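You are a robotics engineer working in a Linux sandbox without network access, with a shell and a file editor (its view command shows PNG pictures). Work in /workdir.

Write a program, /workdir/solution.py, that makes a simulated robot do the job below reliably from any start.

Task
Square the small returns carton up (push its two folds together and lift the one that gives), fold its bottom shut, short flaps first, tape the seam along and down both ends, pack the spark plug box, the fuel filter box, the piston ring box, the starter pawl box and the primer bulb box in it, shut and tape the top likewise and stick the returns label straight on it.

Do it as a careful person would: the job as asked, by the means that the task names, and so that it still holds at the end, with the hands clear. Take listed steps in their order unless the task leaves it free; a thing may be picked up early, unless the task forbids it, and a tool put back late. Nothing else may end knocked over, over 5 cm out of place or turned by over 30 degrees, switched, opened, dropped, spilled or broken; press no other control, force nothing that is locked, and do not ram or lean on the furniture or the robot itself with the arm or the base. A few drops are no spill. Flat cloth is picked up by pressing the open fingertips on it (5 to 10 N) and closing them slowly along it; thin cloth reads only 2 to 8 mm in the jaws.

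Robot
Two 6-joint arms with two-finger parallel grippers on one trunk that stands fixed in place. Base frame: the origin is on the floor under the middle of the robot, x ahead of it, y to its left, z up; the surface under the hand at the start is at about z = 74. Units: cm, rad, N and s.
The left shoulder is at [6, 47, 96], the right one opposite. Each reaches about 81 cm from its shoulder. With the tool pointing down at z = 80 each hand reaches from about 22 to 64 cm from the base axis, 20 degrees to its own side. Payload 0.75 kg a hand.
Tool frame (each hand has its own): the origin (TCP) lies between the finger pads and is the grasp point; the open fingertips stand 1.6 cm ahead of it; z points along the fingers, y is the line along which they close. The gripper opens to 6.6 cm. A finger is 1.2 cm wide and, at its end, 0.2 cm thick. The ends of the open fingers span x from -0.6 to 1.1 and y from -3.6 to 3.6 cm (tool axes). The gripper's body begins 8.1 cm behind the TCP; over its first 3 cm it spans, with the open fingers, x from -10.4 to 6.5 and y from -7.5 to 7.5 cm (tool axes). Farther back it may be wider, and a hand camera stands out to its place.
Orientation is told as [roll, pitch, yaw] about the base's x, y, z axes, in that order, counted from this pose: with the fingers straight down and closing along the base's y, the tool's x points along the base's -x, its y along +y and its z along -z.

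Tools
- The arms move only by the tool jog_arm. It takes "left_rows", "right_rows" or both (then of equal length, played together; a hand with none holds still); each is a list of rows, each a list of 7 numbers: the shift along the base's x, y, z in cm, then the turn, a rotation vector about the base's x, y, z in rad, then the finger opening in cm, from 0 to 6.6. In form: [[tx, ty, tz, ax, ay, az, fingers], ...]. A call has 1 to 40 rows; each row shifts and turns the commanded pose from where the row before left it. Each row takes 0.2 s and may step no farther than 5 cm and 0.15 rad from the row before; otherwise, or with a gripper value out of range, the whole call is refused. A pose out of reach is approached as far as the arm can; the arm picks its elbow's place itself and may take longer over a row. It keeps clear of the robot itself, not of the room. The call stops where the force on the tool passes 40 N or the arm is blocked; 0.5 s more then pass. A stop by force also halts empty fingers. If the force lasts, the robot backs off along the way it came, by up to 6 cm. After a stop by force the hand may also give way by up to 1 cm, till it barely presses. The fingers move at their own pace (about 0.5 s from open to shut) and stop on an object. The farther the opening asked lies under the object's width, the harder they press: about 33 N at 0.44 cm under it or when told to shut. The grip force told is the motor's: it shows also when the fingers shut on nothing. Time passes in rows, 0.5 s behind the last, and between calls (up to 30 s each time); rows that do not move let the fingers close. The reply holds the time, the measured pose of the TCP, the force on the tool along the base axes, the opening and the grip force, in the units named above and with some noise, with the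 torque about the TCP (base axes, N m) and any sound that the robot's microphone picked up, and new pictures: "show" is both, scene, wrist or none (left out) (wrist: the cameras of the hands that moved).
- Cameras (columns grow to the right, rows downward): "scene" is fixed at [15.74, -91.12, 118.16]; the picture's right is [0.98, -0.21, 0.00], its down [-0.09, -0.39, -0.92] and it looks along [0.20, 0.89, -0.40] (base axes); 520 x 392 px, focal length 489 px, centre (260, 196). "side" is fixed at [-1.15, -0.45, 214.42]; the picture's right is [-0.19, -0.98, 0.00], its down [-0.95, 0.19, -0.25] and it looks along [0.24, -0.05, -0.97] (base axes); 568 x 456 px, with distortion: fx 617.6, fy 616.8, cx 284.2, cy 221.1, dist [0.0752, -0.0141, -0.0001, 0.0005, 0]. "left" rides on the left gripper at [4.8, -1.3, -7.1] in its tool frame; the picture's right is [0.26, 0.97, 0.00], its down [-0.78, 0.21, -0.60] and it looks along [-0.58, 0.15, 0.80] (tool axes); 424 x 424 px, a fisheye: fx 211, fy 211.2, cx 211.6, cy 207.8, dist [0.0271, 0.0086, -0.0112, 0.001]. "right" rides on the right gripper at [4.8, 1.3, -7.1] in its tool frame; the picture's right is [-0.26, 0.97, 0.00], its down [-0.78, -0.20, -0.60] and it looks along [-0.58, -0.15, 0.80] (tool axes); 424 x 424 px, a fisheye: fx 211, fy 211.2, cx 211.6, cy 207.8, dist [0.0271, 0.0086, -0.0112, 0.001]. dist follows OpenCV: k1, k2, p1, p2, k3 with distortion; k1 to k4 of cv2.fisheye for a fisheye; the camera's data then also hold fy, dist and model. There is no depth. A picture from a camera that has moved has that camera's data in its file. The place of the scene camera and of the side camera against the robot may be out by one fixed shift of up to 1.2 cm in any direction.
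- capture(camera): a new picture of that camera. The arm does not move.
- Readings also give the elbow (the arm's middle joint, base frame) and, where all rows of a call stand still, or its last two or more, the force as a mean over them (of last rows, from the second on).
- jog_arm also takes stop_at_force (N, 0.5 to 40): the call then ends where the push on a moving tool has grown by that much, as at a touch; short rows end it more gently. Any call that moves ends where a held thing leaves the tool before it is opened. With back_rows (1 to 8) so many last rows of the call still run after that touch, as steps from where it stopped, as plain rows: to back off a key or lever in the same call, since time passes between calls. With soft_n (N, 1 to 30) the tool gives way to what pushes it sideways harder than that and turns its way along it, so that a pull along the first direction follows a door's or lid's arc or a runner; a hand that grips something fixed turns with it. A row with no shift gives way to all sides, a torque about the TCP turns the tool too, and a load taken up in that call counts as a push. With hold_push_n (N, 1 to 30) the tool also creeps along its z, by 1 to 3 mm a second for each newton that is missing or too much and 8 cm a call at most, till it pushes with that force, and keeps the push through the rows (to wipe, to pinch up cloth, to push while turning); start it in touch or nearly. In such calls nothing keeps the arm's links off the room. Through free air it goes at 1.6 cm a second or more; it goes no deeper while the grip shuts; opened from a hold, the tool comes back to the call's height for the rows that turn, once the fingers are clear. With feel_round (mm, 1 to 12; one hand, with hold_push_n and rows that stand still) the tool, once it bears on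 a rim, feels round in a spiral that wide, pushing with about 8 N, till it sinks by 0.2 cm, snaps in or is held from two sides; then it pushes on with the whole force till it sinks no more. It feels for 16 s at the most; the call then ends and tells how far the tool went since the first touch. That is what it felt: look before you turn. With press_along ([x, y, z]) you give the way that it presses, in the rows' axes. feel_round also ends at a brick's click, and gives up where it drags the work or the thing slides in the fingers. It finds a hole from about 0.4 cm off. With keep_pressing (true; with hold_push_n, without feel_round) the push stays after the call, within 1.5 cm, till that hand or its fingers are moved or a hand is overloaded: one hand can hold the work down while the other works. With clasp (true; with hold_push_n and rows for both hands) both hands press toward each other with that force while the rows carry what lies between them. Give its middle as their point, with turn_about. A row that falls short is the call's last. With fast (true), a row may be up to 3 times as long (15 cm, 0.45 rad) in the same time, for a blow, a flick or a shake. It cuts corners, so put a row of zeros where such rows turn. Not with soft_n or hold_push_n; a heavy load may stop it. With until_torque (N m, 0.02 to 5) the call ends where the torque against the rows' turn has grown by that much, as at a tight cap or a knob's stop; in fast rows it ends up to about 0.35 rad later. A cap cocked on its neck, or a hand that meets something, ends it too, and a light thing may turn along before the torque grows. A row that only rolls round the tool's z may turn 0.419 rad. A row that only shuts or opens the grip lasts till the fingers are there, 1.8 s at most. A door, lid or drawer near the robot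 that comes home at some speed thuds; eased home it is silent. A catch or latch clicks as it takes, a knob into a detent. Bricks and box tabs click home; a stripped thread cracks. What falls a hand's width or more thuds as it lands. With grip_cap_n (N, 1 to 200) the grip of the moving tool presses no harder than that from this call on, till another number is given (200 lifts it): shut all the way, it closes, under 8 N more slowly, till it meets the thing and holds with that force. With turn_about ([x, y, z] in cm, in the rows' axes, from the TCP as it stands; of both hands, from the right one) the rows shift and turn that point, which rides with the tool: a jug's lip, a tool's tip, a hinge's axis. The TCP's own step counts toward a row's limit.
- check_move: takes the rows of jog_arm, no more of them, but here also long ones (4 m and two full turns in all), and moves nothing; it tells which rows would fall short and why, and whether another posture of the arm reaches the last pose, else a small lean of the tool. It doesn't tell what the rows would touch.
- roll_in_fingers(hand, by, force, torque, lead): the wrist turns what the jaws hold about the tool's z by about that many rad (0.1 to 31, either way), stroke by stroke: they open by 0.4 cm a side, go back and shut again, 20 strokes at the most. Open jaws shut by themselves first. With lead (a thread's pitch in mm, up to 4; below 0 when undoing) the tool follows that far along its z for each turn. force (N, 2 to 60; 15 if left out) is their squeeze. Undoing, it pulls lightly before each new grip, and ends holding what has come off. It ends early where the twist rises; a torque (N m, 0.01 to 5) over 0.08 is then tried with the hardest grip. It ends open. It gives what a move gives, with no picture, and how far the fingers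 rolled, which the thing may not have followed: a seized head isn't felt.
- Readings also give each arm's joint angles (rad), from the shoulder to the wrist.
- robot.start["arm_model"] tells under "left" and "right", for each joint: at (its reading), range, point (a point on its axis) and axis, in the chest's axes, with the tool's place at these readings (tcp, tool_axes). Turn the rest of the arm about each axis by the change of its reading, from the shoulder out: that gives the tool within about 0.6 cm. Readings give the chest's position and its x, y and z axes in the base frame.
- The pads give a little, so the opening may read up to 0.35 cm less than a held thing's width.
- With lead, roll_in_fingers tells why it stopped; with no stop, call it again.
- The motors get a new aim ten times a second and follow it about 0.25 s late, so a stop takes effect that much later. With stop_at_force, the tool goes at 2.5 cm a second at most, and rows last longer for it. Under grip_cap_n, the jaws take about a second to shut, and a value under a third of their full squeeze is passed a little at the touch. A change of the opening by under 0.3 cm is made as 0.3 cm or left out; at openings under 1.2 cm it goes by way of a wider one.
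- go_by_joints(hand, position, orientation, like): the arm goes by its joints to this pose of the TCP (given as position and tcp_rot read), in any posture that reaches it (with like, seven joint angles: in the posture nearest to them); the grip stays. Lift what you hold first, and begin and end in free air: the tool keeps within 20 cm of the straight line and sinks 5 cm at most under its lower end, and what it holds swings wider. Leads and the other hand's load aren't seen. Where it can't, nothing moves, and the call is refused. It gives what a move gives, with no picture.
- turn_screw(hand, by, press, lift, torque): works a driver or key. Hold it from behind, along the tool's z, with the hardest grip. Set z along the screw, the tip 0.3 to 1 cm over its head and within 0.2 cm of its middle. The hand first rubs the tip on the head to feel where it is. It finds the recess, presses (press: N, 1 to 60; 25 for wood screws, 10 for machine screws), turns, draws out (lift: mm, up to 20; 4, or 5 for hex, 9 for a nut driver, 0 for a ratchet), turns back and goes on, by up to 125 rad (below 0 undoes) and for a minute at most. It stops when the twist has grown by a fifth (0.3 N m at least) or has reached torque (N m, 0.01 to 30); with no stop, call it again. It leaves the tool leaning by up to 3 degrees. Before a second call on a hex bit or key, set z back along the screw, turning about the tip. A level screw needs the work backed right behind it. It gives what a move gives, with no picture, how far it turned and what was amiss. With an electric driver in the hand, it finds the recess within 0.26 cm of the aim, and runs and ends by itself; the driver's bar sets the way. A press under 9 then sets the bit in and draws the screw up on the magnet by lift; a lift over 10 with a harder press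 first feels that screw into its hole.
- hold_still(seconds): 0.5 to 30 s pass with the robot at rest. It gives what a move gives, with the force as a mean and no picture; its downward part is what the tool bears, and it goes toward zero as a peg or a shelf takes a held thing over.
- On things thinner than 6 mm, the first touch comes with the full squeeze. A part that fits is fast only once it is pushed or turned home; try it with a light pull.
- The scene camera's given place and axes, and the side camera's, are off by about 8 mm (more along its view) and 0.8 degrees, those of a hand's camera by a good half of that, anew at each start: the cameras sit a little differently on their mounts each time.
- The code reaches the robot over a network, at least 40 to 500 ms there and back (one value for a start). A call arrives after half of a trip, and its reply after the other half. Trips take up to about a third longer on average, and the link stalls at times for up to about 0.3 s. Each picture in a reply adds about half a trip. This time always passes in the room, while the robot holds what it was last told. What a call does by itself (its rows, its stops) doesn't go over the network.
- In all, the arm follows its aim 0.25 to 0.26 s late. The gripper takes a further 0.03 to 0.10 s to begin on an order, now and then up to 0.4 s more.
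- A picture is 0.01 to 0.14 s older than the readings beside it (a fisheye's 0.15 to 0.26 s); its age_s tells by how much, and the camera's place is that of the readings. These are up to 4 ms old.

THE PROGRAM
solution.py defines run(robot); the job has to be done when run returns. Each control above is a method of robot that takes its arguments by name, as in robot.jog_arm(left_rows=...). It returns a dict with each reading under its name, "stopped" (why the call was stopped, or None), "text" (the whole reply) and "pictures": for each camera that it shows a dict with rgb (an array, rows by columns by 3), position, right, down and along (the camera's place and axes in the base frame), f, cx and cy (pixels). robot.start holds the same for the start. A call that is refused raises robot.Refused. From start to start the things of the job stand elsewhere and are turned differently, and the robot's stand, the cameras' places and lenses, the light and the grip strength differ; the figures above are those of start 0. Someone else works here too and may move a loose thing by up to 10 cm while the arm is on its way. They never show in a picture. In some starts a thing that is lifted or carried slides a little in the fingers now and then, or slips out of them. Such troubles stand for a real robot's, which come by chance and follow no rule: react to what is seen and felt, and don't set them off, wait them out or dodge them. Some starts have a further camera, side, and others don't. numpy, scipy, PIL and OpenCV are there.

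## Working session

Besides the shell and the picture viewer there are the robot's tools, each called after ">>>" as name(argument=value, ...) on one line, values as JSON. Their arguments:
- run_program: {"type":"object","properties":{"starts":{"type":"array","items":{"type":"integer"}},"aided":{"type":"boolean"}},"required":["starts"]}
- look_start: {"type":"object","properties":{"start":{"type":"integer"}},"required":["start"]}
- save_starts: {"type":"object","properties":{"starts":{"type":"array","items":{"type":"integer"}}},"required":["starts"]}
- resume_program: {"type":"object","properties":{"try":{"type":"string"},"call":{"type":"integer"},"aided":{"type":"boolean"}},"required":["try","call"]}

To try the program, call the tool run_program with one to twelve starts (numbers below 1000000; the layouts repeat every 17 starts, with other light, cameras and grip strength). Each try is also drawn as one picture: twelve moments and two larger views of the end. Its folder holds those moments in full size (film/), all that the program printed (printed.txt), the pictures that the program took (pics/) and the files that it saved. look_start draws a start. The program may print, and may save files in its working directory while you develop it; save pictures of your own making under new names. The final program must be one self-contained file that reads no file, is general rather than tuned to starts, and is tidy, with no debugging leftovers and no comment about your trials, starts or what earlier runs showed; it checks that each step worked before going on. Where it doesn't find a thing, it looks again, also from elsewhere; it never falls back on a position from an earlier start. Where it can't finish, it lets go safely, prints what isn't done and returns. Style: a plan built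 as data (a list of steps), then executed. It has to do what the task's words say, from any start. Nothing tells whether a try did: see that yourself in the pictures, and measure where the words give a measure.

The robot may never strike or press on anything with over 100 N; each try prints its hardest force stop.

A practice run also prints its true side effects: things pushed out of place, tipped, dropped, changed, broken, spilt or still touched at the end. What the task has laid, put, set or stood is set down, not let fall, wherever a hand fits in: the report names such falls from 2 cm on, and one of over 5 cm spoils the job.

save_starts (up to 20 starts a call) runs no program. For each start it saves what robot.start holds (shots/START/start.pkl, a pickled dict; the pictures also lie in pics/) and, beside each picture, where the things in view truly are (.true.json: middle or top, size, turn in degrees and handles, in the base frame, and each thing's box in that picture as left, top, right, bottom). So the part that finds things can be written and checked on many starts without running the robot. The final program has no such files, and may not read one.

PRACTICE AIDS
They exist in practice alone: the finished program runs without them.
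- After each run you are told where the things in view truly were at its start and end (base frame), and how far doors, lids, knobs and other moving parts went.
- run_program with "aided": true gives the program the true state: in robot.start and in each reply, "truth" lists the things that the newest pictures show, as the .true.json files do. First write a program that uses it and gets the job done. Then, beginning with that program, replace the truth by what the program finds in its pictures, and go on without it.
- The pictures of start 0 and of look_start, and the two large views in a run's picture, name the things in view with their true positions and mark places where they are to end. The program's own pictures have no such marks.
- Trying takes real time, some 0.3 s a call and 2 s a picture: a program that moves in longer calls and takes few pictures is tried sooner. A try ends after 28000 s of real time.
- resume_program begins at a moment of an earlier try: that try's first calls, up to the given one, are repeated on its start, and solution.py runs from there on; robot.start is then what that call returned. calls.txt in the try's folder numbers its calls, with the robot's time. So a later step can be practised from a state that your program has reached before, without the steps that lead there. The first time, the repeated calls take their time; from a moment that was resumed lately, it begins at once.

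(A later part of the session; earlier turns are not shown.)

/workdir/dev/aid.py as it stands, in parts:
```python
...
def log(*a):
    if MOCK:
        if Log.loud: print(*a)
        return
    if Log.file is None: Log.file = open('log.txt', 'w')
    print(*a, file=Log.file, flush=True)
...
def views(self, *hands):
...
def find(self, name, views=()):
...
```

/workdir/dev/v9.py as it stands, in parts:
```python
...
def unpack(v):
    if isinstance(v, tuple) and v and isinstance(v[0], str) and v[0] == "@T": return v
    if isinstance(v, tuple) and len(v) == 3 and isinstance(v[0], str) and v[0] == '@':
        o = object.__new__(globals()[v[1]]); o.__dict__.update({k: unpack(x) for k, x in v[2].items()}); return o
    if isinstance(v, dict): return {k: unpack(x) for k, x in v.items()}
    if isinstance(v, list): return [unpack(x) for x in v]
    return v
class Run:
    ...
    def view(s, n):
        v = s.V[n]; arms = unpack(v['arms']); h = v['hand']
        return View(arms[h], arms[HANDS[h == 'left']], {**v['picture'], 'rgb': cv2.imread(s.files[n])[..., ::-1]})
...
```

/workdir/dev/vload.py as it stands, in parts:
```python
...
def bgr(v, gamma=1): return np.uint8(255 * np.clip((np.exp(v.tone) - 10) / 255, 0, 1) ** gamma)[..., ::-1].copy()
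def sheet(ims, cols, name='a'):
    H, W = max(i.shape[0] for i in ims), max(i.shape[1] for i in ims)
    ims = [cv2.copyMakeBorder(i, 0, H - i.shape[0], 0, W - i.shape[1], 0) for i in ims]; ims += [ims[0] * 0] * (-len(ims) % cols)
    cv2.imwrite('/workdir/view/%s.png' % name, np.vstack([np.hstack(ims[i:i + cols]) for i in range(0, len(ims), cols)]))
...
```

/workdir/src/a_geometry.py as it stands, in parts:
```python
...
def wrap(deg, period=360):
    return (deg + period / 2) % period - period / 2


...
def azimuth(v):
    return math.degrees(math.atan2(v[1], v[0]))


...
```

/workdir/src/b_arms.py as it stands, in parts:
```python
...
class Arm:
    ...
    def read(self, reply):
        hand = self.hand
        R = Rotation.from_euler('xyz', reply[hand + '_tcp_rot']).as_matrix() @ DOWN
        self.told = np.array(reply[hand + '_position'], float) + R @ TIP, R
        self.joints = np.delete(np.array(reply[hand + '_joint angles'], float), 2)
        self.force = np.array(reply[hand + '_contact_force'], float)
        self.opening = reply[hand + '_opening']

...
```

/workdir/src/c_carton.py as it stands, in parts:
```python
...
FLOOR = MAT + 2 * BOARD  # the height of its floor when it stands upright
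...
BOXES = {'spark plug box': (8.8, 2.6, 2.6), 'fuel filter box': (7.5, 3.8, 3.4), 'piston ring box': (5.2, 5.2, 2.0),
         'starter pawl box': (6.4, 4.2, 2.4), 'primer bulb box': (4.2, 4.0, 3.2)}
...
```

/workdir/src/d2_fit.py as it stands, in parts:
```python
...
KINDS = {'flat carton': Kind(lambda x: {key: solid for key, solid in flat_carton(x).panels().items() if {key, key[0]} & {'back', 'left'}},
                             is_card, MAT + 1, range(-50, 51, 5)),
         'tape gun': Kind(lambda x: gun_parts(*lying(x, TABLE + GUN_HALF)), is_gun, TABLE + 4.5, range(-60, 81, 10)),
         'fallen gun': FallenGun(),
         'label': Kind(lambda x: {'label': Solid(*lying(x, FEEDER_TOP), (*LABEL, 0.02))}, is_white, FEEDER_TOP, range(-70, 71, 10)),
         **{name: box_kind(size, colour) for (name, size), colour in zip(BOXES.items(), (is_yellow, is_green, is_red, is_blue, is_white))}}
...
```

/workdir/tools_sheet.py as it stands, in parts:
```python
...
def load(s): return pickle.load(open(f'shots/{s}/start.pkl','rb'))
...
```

```bash
cd /workdir && cat mock.py; for s in 34 36 38 39 40 42 44 46 47 48 49 50; do echo "== $s: $(cat runs/063_start$s/printed.txt | tr '\n' ' ' | sed -E 's/ready\[[^]]*\]\]//' | cut -c1-900)"; done
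```

```text
"""kinematic dry run of solution.py:  python mock.py LAYOUT [v]"""
import sys,pickle,glob,numpy as np,os
from scipy.spatial.transform import Rotation as Rot
import solution as S
from solution import *
S.MOCK=True; S.Log.loud=len(sys.argv)>2
mat,places=pickle.load(open('view/layouts.pkl','rb'))[int(sys.argv[1])]
S.calibrate=lambda views:({h:FLAWS*0 for h in HANDS},mat,0.1)
def spot(self,name,views,near=None): self.places[name]=places[name]; return True
Eyes.spot=spot; Eyes.find=lambda self,name,views=():spot(self,name,views)
W={}; rolls=[0]
_take=Job.take
def take(self,name,hand,width): W[hand]=width; _take(self,name,hand,width)
Job.take=take
_rel=Job.release
def rel(self,*a): W.clear(); _rel(self,*a)
Job.release=rel
_roll=S.roll_tape
def roll(job): _roll(job); rolls[0]+=1
S.roll_tape=roll
def taped(views,c,end):
    n=rolls[0]-2*(c.up>0); return [n>=(1 if end<0 else 2)]*9
Eyes.taped=staticmethod(taped)
Eyes.rather=lambda self,o,c: Log.step[:3]=='tap' and Log.job.carton.flaps['front',c.up]<80
Eyes.held_label=lambda self,way:(0,0); Eyes.packed=lambda *a:True
Eyes.label=lambda self,x,h,*hands: None if hands else x
_row_to = Arm.row_to
def row_to(self, q, grip):
    def low(k, v): Log.near[k] = min(Log.near.get(k, 99), v)
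    h = self.hand; p, R = forward(h, q); e, w, _ = links(h, q); hp=hand_points(grip)
    pts = p + hp @ R.T; back = pts[hp[:, 2] < -6]; E=Log.job.eyes
    low('lim', 10 * min((q - LOW).min(), (HIGH - q).min())+.5); low('reach', 60.8 - norm(w - shoulder(h))); low('sh', 14 - weight_moments(h, q, self.load)[1])
    if E.places:
        for n,s in zip(('table','plat','board'),E.obstacles()): low(n, min(s.distance(back).min(), s.distance(np.array([e, (e + w) / 2, w])).min() - 3))
        for n,x in E.places.items():
            if n!='flat carton' and Log.step[:4] not in n and not (n=='tape gun' and Log.step[:3]=='tap') and not (n=='label' and 'label' in Log.step):
                low(n[:5],min(s.distance(pts).min() for s in E.solids(but=[k for k in E.places if k!=n])))
                c=Log.job.carton
    o = Log.hands['left' if h == 'right' else 'right']; op = o.aim[0] + hand_points(o.grip)[::2] @ o.aim[1].T
    low('hands', np.linalg.norm(pts[::2, None] - op, axis=-1).min())
    return _row_to(self, q, grip)
Arm.row_to = row_to
class R:
    class Refused(Exception): pass
    def __init__(s):
        s.start=pickle.load(open('shots/%s/start.pkl'%sys.argv[1],'rb')); s.t=0
        s.q={h:np.delete(np.array(s.start[h+'_joint angles']),2) for h in S.HANDS}; s.g={h:6.6 for h in S.HANDS}; s.c=None
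    def reply(s):
        r=dict(time=s.t,stopped=None,text='',pictures={})
        for h in S.HANDS:
            p,M=S.forward(h,s.q[h]); w=W.get(h,0)
            r.update({h+'_position':p-M@S.TIP,h+'_tcp_rot':Rot.from_matrix(M@S.DOWN).as_euler('xyz'),h+'_joint angles':np.insert(s.q[h],2,0),h+'_contact_force':[0,0,0],h+'_opening':max(w,s.g[h]),h+'_gripper_force':0,h+'_moment':[0,0,0]})
        return r
    def jog_arm(s,**k):
        A=S.Log.hands
        if s.c is None: s.c={h:S.inverse(h,*S.Log.sent0[h],s.q[h])[0] for h in S.HANDS}
        for h in S.HANDS:
            for row in k.get(h+'_rows',[]):
                assert np.linalg.norm(row[:3])<=5 and np.linalg.norm(row[3:6])<=0.15 and 0<=row[6]<=6.6,row
                p,M=S.forward(h,s.c[h]); M2=Rot.from_rotvec(row[3:6]).as_matrix()@M
                s.c[h]=S.inverse(h,p-M@S.TIP+row[:3]+M2@S.TIP,M2,s.c[h])[0]; s.g[h]=row[6]
                m=S.weight_moments(h,s.q[h],A[h].load); b=0.92*(S.FRICTION+S.LOADED*abs(m)); z=s.c[h]+S.SAG*m; s.q[h]=np.clip(s.q[h],z-b,z+b)
        s.t+=0.5+0.2*len(k.get('left_rows',k.get('right_rows'))); r=s.reply()
        if Log.step[:3]=='tap': r['text']='heard: rip'
        return r
    def go_by_joints(s,hand,position,orientation,like):
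        if s.c is None: s.c={h:S.inverse(h,*S.Log.sent0[h],s.q[h])[0] for h in S.HANDS}
        s.c[hand]=np.delete(np.array(like),2); s.q[hand]=s.c[hand].copy(); return s.reply()
    def hold_still(s,seconds): s.t+=seconds; return s.reply()
S.run(R())
== 34:  stand[a73] square[a99] short1[/87/89; /88/93; /93/93] long1[/52/50] tape1[ok|###......; ok|ok] spread[/-24/-21] short2[/93/92] long2[/53/53] tape2[ok|####.....; ok|ok] END label3 #723 t1406 
== 36: Trying to tape the top seam: stopped in row 14 (right hand): the arm was blocked; the commanded pose is now the measured one. Trying to tape the top seam: the tape gun is not to be seen. Trying to tape the top seam: the tape gun is not to be seen. Trying to tape the top seam: the tape gun is not to be seen. Trying to tape the top seam: the tape gun is not to be seen.  stand[a73] square[a98] short1[/85/91; /90/93] long1[/49/50] tape1[ok|###......; ok|ok] spread[/-22/-22] short2[/69/4; MISSEEN [-0.  -0.1] yaw-0 ang-1 flap82 s0.46; /92/-1; MISSEEN [ 0.  -0.1] yaw0 ang-1 flap83 s0.48; /92/-2; MISSEEN [ 0.  -0.1] yaw0 ang-1 flap101 s0.48] long2[/49/53]  GAVE UP tape2 #720: #572 stopped in row 14 (right hand): the arm was blocked; the com ; ####.....|.........; ####.....|........#; ####.....|........#; ####.....|........# END tape2 #722 t1469 
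== 38: Trying to pack the starter pawl box: the starter pawl box does not get down to the carton's floor. Trying to pack the starter pawl box: the starter pawl box does not get down to the carton's floor.  stand[a73] square[a97] short1[/89/86; /91/93] long1[/53/50] tape1[ok|###......; ok|ok] spread[/-23/-17; /-31/-28] short2[/93/94] long2[/53/50]  CRASHED tape2 #734: ValueError("axes don't match array") ok|####.....; GUN MISSEEN [ 0.1 -0.4  0.3] s0.49; gun slid [ 0.8 -0.8  0.9]; ##.######|ok END tape2 #734 t1479 
== 39:  stand[a72] square[a96] short1[/90/90] long1[/52/48] tape1[ok|####.....; ok|ok] spread[/-23/-23] short2[/93/92] long2[/53/51] tape2[ok|####....#; ok|ok] END label3 #725 t1402 
== 40: Trying to push the flat carton open: stopped in row 7 (right hand): the force on the tool passed its limit at 40 N (the readings are from after the stop); the commanded pose is now the measured one. Trying to tape the bottom seam: stopped in row 39 (right hand): the held thing left the tool; the commanded pose is now the measured one. Trying to pack the spark plug box: stopped in row 4 (left hand): the held thing left the tool; the commanded pose is now the measured one.  open[moved flat c [ 0.3 -0.  -0.9]; moved flat c [ 0.3 -0.  -0.9]; moved flat c [ 0.2  0.  -1. ]; #86 stopped in row 7 (right hand): the force on the tool passed  ; moved flat c [ 0.2 -0.  -0.9]; moved flat c [ 0.2  0.  -0.2]; moved flat c [ 0.2  0.  -0.9]; moved flat c [ 0.2  0.  -1.1]] stand[a73] square[a99] short1[/92/89] long1[/53/50] tape1[#269 stopped in row 39 (right hand): the held thing left the tool ; .#######
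== 42: Trying to pack the fuel filter box: stopped in row 4 (left hand): the force on the tool passed its limit at 40 N (the readings are from after the stop); the commanded pose is now the measured one. Trying to pack the fuel filter box: stopped in row 4 (left hand): the force on the tool passed its limit at 40 N (the readings are from after the stop); the commanded pose is now the measured one. Trying to pack the fuel filter box: stopped in row 4 (left hand): the force on the tool passed its limit at 42 N (the readings are from after the stop); the commanded pose is now the measured one. Trying to pack the fuel filter box: stopped in row 4 (left hand): the force on the tool passed its limit at 42 N (the readings are from after the stop); the commanded pose is now the measured one. Trying to pack the fuel filter box: stopped in row 4 (left hand): the force on the tool passed its limit at 42 N
== 44:  open[THING MISSEEN flat carton [ 0.4 -0.1  0.2]] stand[a72] square[a99] short1[/86/89; /88/93] long1[/53/47] tape1[ok|####.....; ok|ok] spread[/-25/-22] short2[/93/91] long2[/51/50] tape2[ok|####....#; ok|ok] END label3 #763 t1403 
== 46: Trying to tape the bottom seam: stopped in row 8 (right hand): the held thing left the tool; the commanded pose is now the measured one. Trying to tape the bottom seam: the tape gun is not to be seen. Trying to tape the bottom seam: the tape gun is not to be seen. Trying to tape the bottom seam: the tape gun is not to be seen. Trying to tape the bottom seam: the tape gun is not to be seen.  stand[a73] square[a98] short1[/86/86; /89/93] long1[/53/52]  GAVE UP tape1 #347: #176 stopped in row 8 (right hand): the held thing left the tool; ; ok|###......; .......##|ok; .......##|ok; .......##|ok END tape1 #349 t637 
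== 47:  stand[a74] square[a98] short1[/90/90] long1[/50/49] tape1[ok|###......; gun slid [-0.   0.1  1.4]; ok|ok] spread[/-24/-22] spark[moved spark  [ 7.1  0.5 -1.7]] short2[/93/93] long2[/51/52] tape2[ok|####.....; ok|ok] END label3 #719 t1469 
== 48: Trying to pack the starter pawl box: the starter pawl box does not get down to the carton's floor.  stand[a73] square[a99] short1[/90/80; /90/93] long1[/53/48] tape1[GUN MISSEEN [ 0.2 -0.4  0.3] s0.42; ok|###......; gun slid [ 0.5 -0.   1.7]; GUN MISSEEN [ 0.1 -0.3  0.4] s0.47; ok|ok] spread[/-21/-23] short2[/92/93] long2[/52/49] tape2[ok|###.....#; ok|ok] END label3 #749 t1562 
== 49: Trying to peel the label off: the label stays on its feeder. Trying to peel the label off: the label stays on its feeder. Trying to peel the label off: the label stays on its feeder. Trying to peel the label off: the label stays on its feeder. ready[mat [37.  1.] MIS label [  2.1  -0.2 -89.6]] open[red 0.24 0.23] stand[a72] square[a97] short1[/94/77; MISSEEN [ 0.1 -0.2] yaw-0 ang1 flap13 s0.46; /94/93] long1[/46/48] tape1[ok|###......; ok|ok] spread[/-23/-22] short2[/93/89] long2[/50/51] tape2[ok|####.....; ok|ok]  GAVE UP label1 #761: THING MISSEEN label [  2.3   0.2 -88.9]; THING MISSEEN label [ 2.2  1.6 89.8]; THING MISSEEN label [  4.6   0.5 -88.7]; moved label [ 2.8 -1.2  0.9]; THING MISSEEN label [  4.7   0.4 -89.6]; THING MISSEEN label [  4.7   0.3 -89.6] END label1 #766 t1613 
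== 50:  stand[a74] square[a97] short1[/93/85; /93/90] long1[/53/50] tape1[#..######|###......; ok|####.....; ok|ok] spread[/-23/-21] short2[/88/93; /90/93] long2[/52/51]  CRASHED tape2 #610: ValueError("axes don't match array")  END tape2 #610 t1316 
```

```bash
cd /workdir && cat > dev/t8.py <<'EOF'
# where the packed boxes truly ended, in the carton's (s, t), and the errors on setting down
exec(open('/workdir/dev/v9.py').read())
import re
SL={'spark plug box': (1.9, -2.6), 'fuel filter box': (-3.5, -3.2), 'piston ring box': (-5.4, 4.2), 'starter pawl box': (5.2, 3.8),'primer bulb box': (-0.1, 4.9)}
for run,st in [tuple(map(int,a.split(':'))) for a in sys.argv[1:]]:
    try: r=Run.__new__(Run); r.d='/workdir/runs/%03d_start%d'%(run,st); r.V,r.looks,r.shift=pickle.load(open(r.d+'/views.pkl','rb'))
    except Exception as e: print(st,e); continue
    out=[]
    for name in SL:
        key=name.split()[0]
        L=[l for l in r.looks if l['kind']=='carton' and l['step']==key and l['true']]
        if not L: continue
        c=unpack(L[-1]['true']); T={}
        for n,v in r.V.items():
            if v['step']==key: T.update(v['truth'])
        t=T.get(name)
        if not t: out.append(key+' ?'); continue
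        d=np.array(t['centre'])-c.p
        out.append('%s %+.1f %+.1f z%.1f y%+.0f'%(key[:3],d@c.seam-SL[name][0],d@c.across-SL[name][1],t['centre'][2]-FLOOR-BOXES[name][2]/2,wrap(t['yaw']-azimuth(c.across),90)))
    print(st,' | '.join(out))
EOF
python dev/t8.py 63:34 63:36 63:38 63:39 63:40 63:44 63:47 63:48 63:49 63:50 62:1 62:20 62:26; grep -h -B3 "does not get down" runs/063_start{38,48}/log.txt | cut -c1-170; grep -h -B1 -A0 "packed ->" runs/063_start38/log.txt | head -3
```

```text
34 spa -0.1 -0.3 z-0.3 y+1 | fue -0.1 -0.4 z-0.0 y-0 | pis -0.2 -0.0 z0.0 y-0 | sta +0.6 -0.1 z-0.0 y+1 | pri -0.2 +0.1 z-0.3 y+1
36 spa -0.3 -0.2 z-0.3 y-1 | fue -0.1 +0.1 z-0.0 y+0 | pis -0.6 +0.0 z0.0 y+0 | sta -0.1 -0.4 z-0.0 y-2 | pri +0.0 -0.3 z-0.3 y-1
38 spa +0.2 +0.1 z-0.3 y+2 | fue +0.2 -0.0 z-0.0 y+0 | pis -0.7 +0.3 z0.0 y+3 | sta +0.0 -0.1 z-0.0 y-2 | pri -0.1 +0.2 z-0.3 y+1
39 spa -0.2 +0.1 z-0.3 y+2 | fue +0.2 +0.0 z-0.0 y-0 | pis -0.7 -0.5 z0.0 y+2 | sta -0.1 -0.2 z-0.0 y-2 | pri -0.2 +0.2 z-0.3 y-0
40 spa +0.2 +0.3 z-0.3 y+2 | fue +0.1 +0.1 z-0.0 y-1 | pis -0.2 +0.1 z0.0 y+0 | sta +0.9 +0.1 z-0.0 y-4 | pri -0.1 +0.2 z-0.3 y+0
44 spa -0.1 -0.2 z-0.3 y-1 | fue -0.5 +0.0 z-0.0 y-1 | pis -0.4 +0.2 z0.0 y+0 | sta +0.2 +0.2 z-0.0 y-3 | pri -0.2 +0.1 z-0.3 y+0
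47 spa -0.3 +0.1 z-0.3 y+1 | fue -0.2 -0.0 z0.1 y+0 | pis -0.2 -0.1 z0.0 y+0 | sta +0.4 -0.4 z-0.0 y+1 | pri -0.2 +0.1 z-0.3 y+0
48 spa +0.1 +0.1 z-0.3 y-0 | fue +0.0 -0.1 z-0.0 y+1 | pis -0.2 -0.4 z0.0 y+1 | sta +0.2 -0.3 z-0.0 y+4 | pri -0.2 +0.0 z-0.3 y+1
49 spa +0.1 +0.3 z-0.1 y-3 | fue +0.1 -0.1 z-0.0 y+1 | pis -0.0 -0.4 z0.0 y+0 | sta +0.5 -0.5 z-0.0 y+3 | pri -0.1 +0.2 z-0.3 y-1
50 spa -0.3 -0.1 z-0.3 y+1 | fue -0.5 -0.3 z-0.0 y+1 | pis -0.1 +0.0 z0.0 y+2 | sta +0.2 -0.2 z-0.0 y-1 | pri -0.0 +0.4 z-0.3 y-0
1 spa +0.0 +0.1 z-0.3 y-1 | fue +0.1 +0.2 z-0.0 y+7 | pis +0.0 +0.1 z0.0 y+1 | sta +0.2 -0.2 z-0.0 y-1 | pri -0.0 +0.1 z-0.3 y-0
20 spa -0.3 -0.1 z-0.3 y+1 | fue -0.1 +0.1 z-0.0 y+0 | pis -0.1 -0.2 z0.0 y+0 | sta -0.0 -0.5 z-0.0 y-1 | pri -0.1 -0.1 z-0.3 y+0
26 spa -0.4 -0.1 z-0.3 y+2 | fue +0.2 +0.3 z-0.0 y+1 | pis -0.6 +0.0 z0.0 y+1 | sta +0.0 -0.0 z-0.0 y-2 | pri -0.0 +0.1 z-0.3 y-0
   detour 3 -3.2 -> 2.5 0.1s
#437 t899 jog r[37.5  4.  88. ] e[-0.1 -0.1 -0. ] r0 F[-3 -5  0] o4.03  
#438 t902 jog r[39.2  8.6 78.3] e[-0.   0.5  1.6] r1 F[-5 -5  8] o4.03  
   RAISED #438 ("the starter pawl box does not get down to the carton's floor",) pack_box:1883 < execute:2036 < run:2275 < <module>:74 < _run_code:88 < _run_module_as_mai
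--
#456 t938 jog r[37.7  4.  88.2] e[ 0.1 -0.2  0.2] r0 F[-4 -5  0] o4.03  
#457 t939 jog r[37.6  4.2 88. ] e[0. 0. 0.] r0 F[2 1 2] o4.03  
#458 t942 jog r[39.2  9.2 78.2] e[-0.   0.9  1.6] r2 F[-6 -5 10] o4.03  
   RAISED #458 ("the starter pawl box does not get down to the carton's floor",) pack_box:1883 < execute:2036 < run:2275 < <module>:74 < _run_code:88 < _run_module_as_mai
--
#417 t913 jog r[40.9  4.6 88.2] e[ 0.1 -0.1  0.2] r0 F[-4 -6  0] o4.16  
#418 t914 jog r[40.9  4.6 88. ] e[ 0.  -0.1 -0. ] r0 F[1 0 1] o4.16  
#419 t918 jog r[42.7  9.3 78.2] e[-0.   0.6  1.5] r2 F[-4 -4  8] o4.05  
   RAISED #419 ("the starter pawl box does not get down to the carton's floor",) pack_box:1883 < execute:2036 < run:2275 < <module>:74 < _run_code:88 < _run_module_as_mai
#380 view left
   packed -> True 0.0s
--
```

```bash
cd /workdir && cat > dev/t9.py <<'EOF'
exec(open('/workdir/dev/v9.py').read())
ims=[]
for run,st in [tuple(map(int,a.split(':'))) for a in sys.argv[1:]]:
    r=Run(run,st); lines=open(r.d+'/log.txt').read().split('\n')
    ns=[int(lines[k-1].split()[0][1:]) for k,l in enumerate(lines) if 'packed ->' in l]
    for n in ns:
        v=r.view(n); c=unpack(r.V[n]['carton']); out=[]
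        for name in BOXES:
            x,s=KINDS[name].find([v],c.p[:2]-16,c.p[:2]+16,[])
            ins=x is not None and abs((x-c.p)@c.seam)<11 and abs((x-c.p)@c.across)<7.5
            out.append('%s %.2f%s'%(name[:3],s,'*' if ins else ' '))
        print(st,r.V[n]['step'][:4],r.V[n]['hand'][0],' '.join(out)); ims.append(bgr(v)[:300,40:384])
sheet(ims[:10],5)
EOF
python dev/t9.py 63:34 63:39 63:47
```

```text
34 spar l spa 0.79* fue 0.70  pis 0.00  sta 0.00  pri 0.41 
34 fuel l spa 0.82* fue 0.38* pis 0.00  sta 0.00  pri 0.13 
34 pist r spa 0.48* fue 0.31* pis 0.47* sta 0.00  pri 0.15*
34 star r spa 0.56* fue 0.39* pis 0.51* sta 0.61* pri 0.20*
34 prim r spa 0.57* fue 0.38* pis 0.60* sta 0.69* pri 0.35*
39 spar l spa 0.68* fue 0.53  pis 0.00  sta 0.00  pri 0.21 
39 fuel l spa 0.69* fue 0.31* pis 0.00  sta 0.00  pri 0.20*
39 pist r spa 0.54* fue 0.31* pis 0.52* sta 0.00  pri 0.21*
39 star r spa 0.58* fue 0.45* pis 0.46* sta 0.59* pri 0.31*
39 prim r spa 0.59* fue 0.47* pis 0.51* sta 0.66* pri 0.21*
47 spar l spa 0.73* fue 0.47  pis 0.00  sta 0.00  pri 0.31 
47 fuel l spa 0.78* fue 0.32* pis 0.00  sta 0.00  pri 0.38 
47 pist r spa 0.45* fue 0.30* pis 0.36* sta 0.00  pri 0.18*
47 star r spa 0.54* fue 0.38* pis 0.41* sta 0.50* pri 0.34*
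47 prim r spa 0.48* fue 0.43* pis 0.46* sta 0.55* pri 0.24*
```

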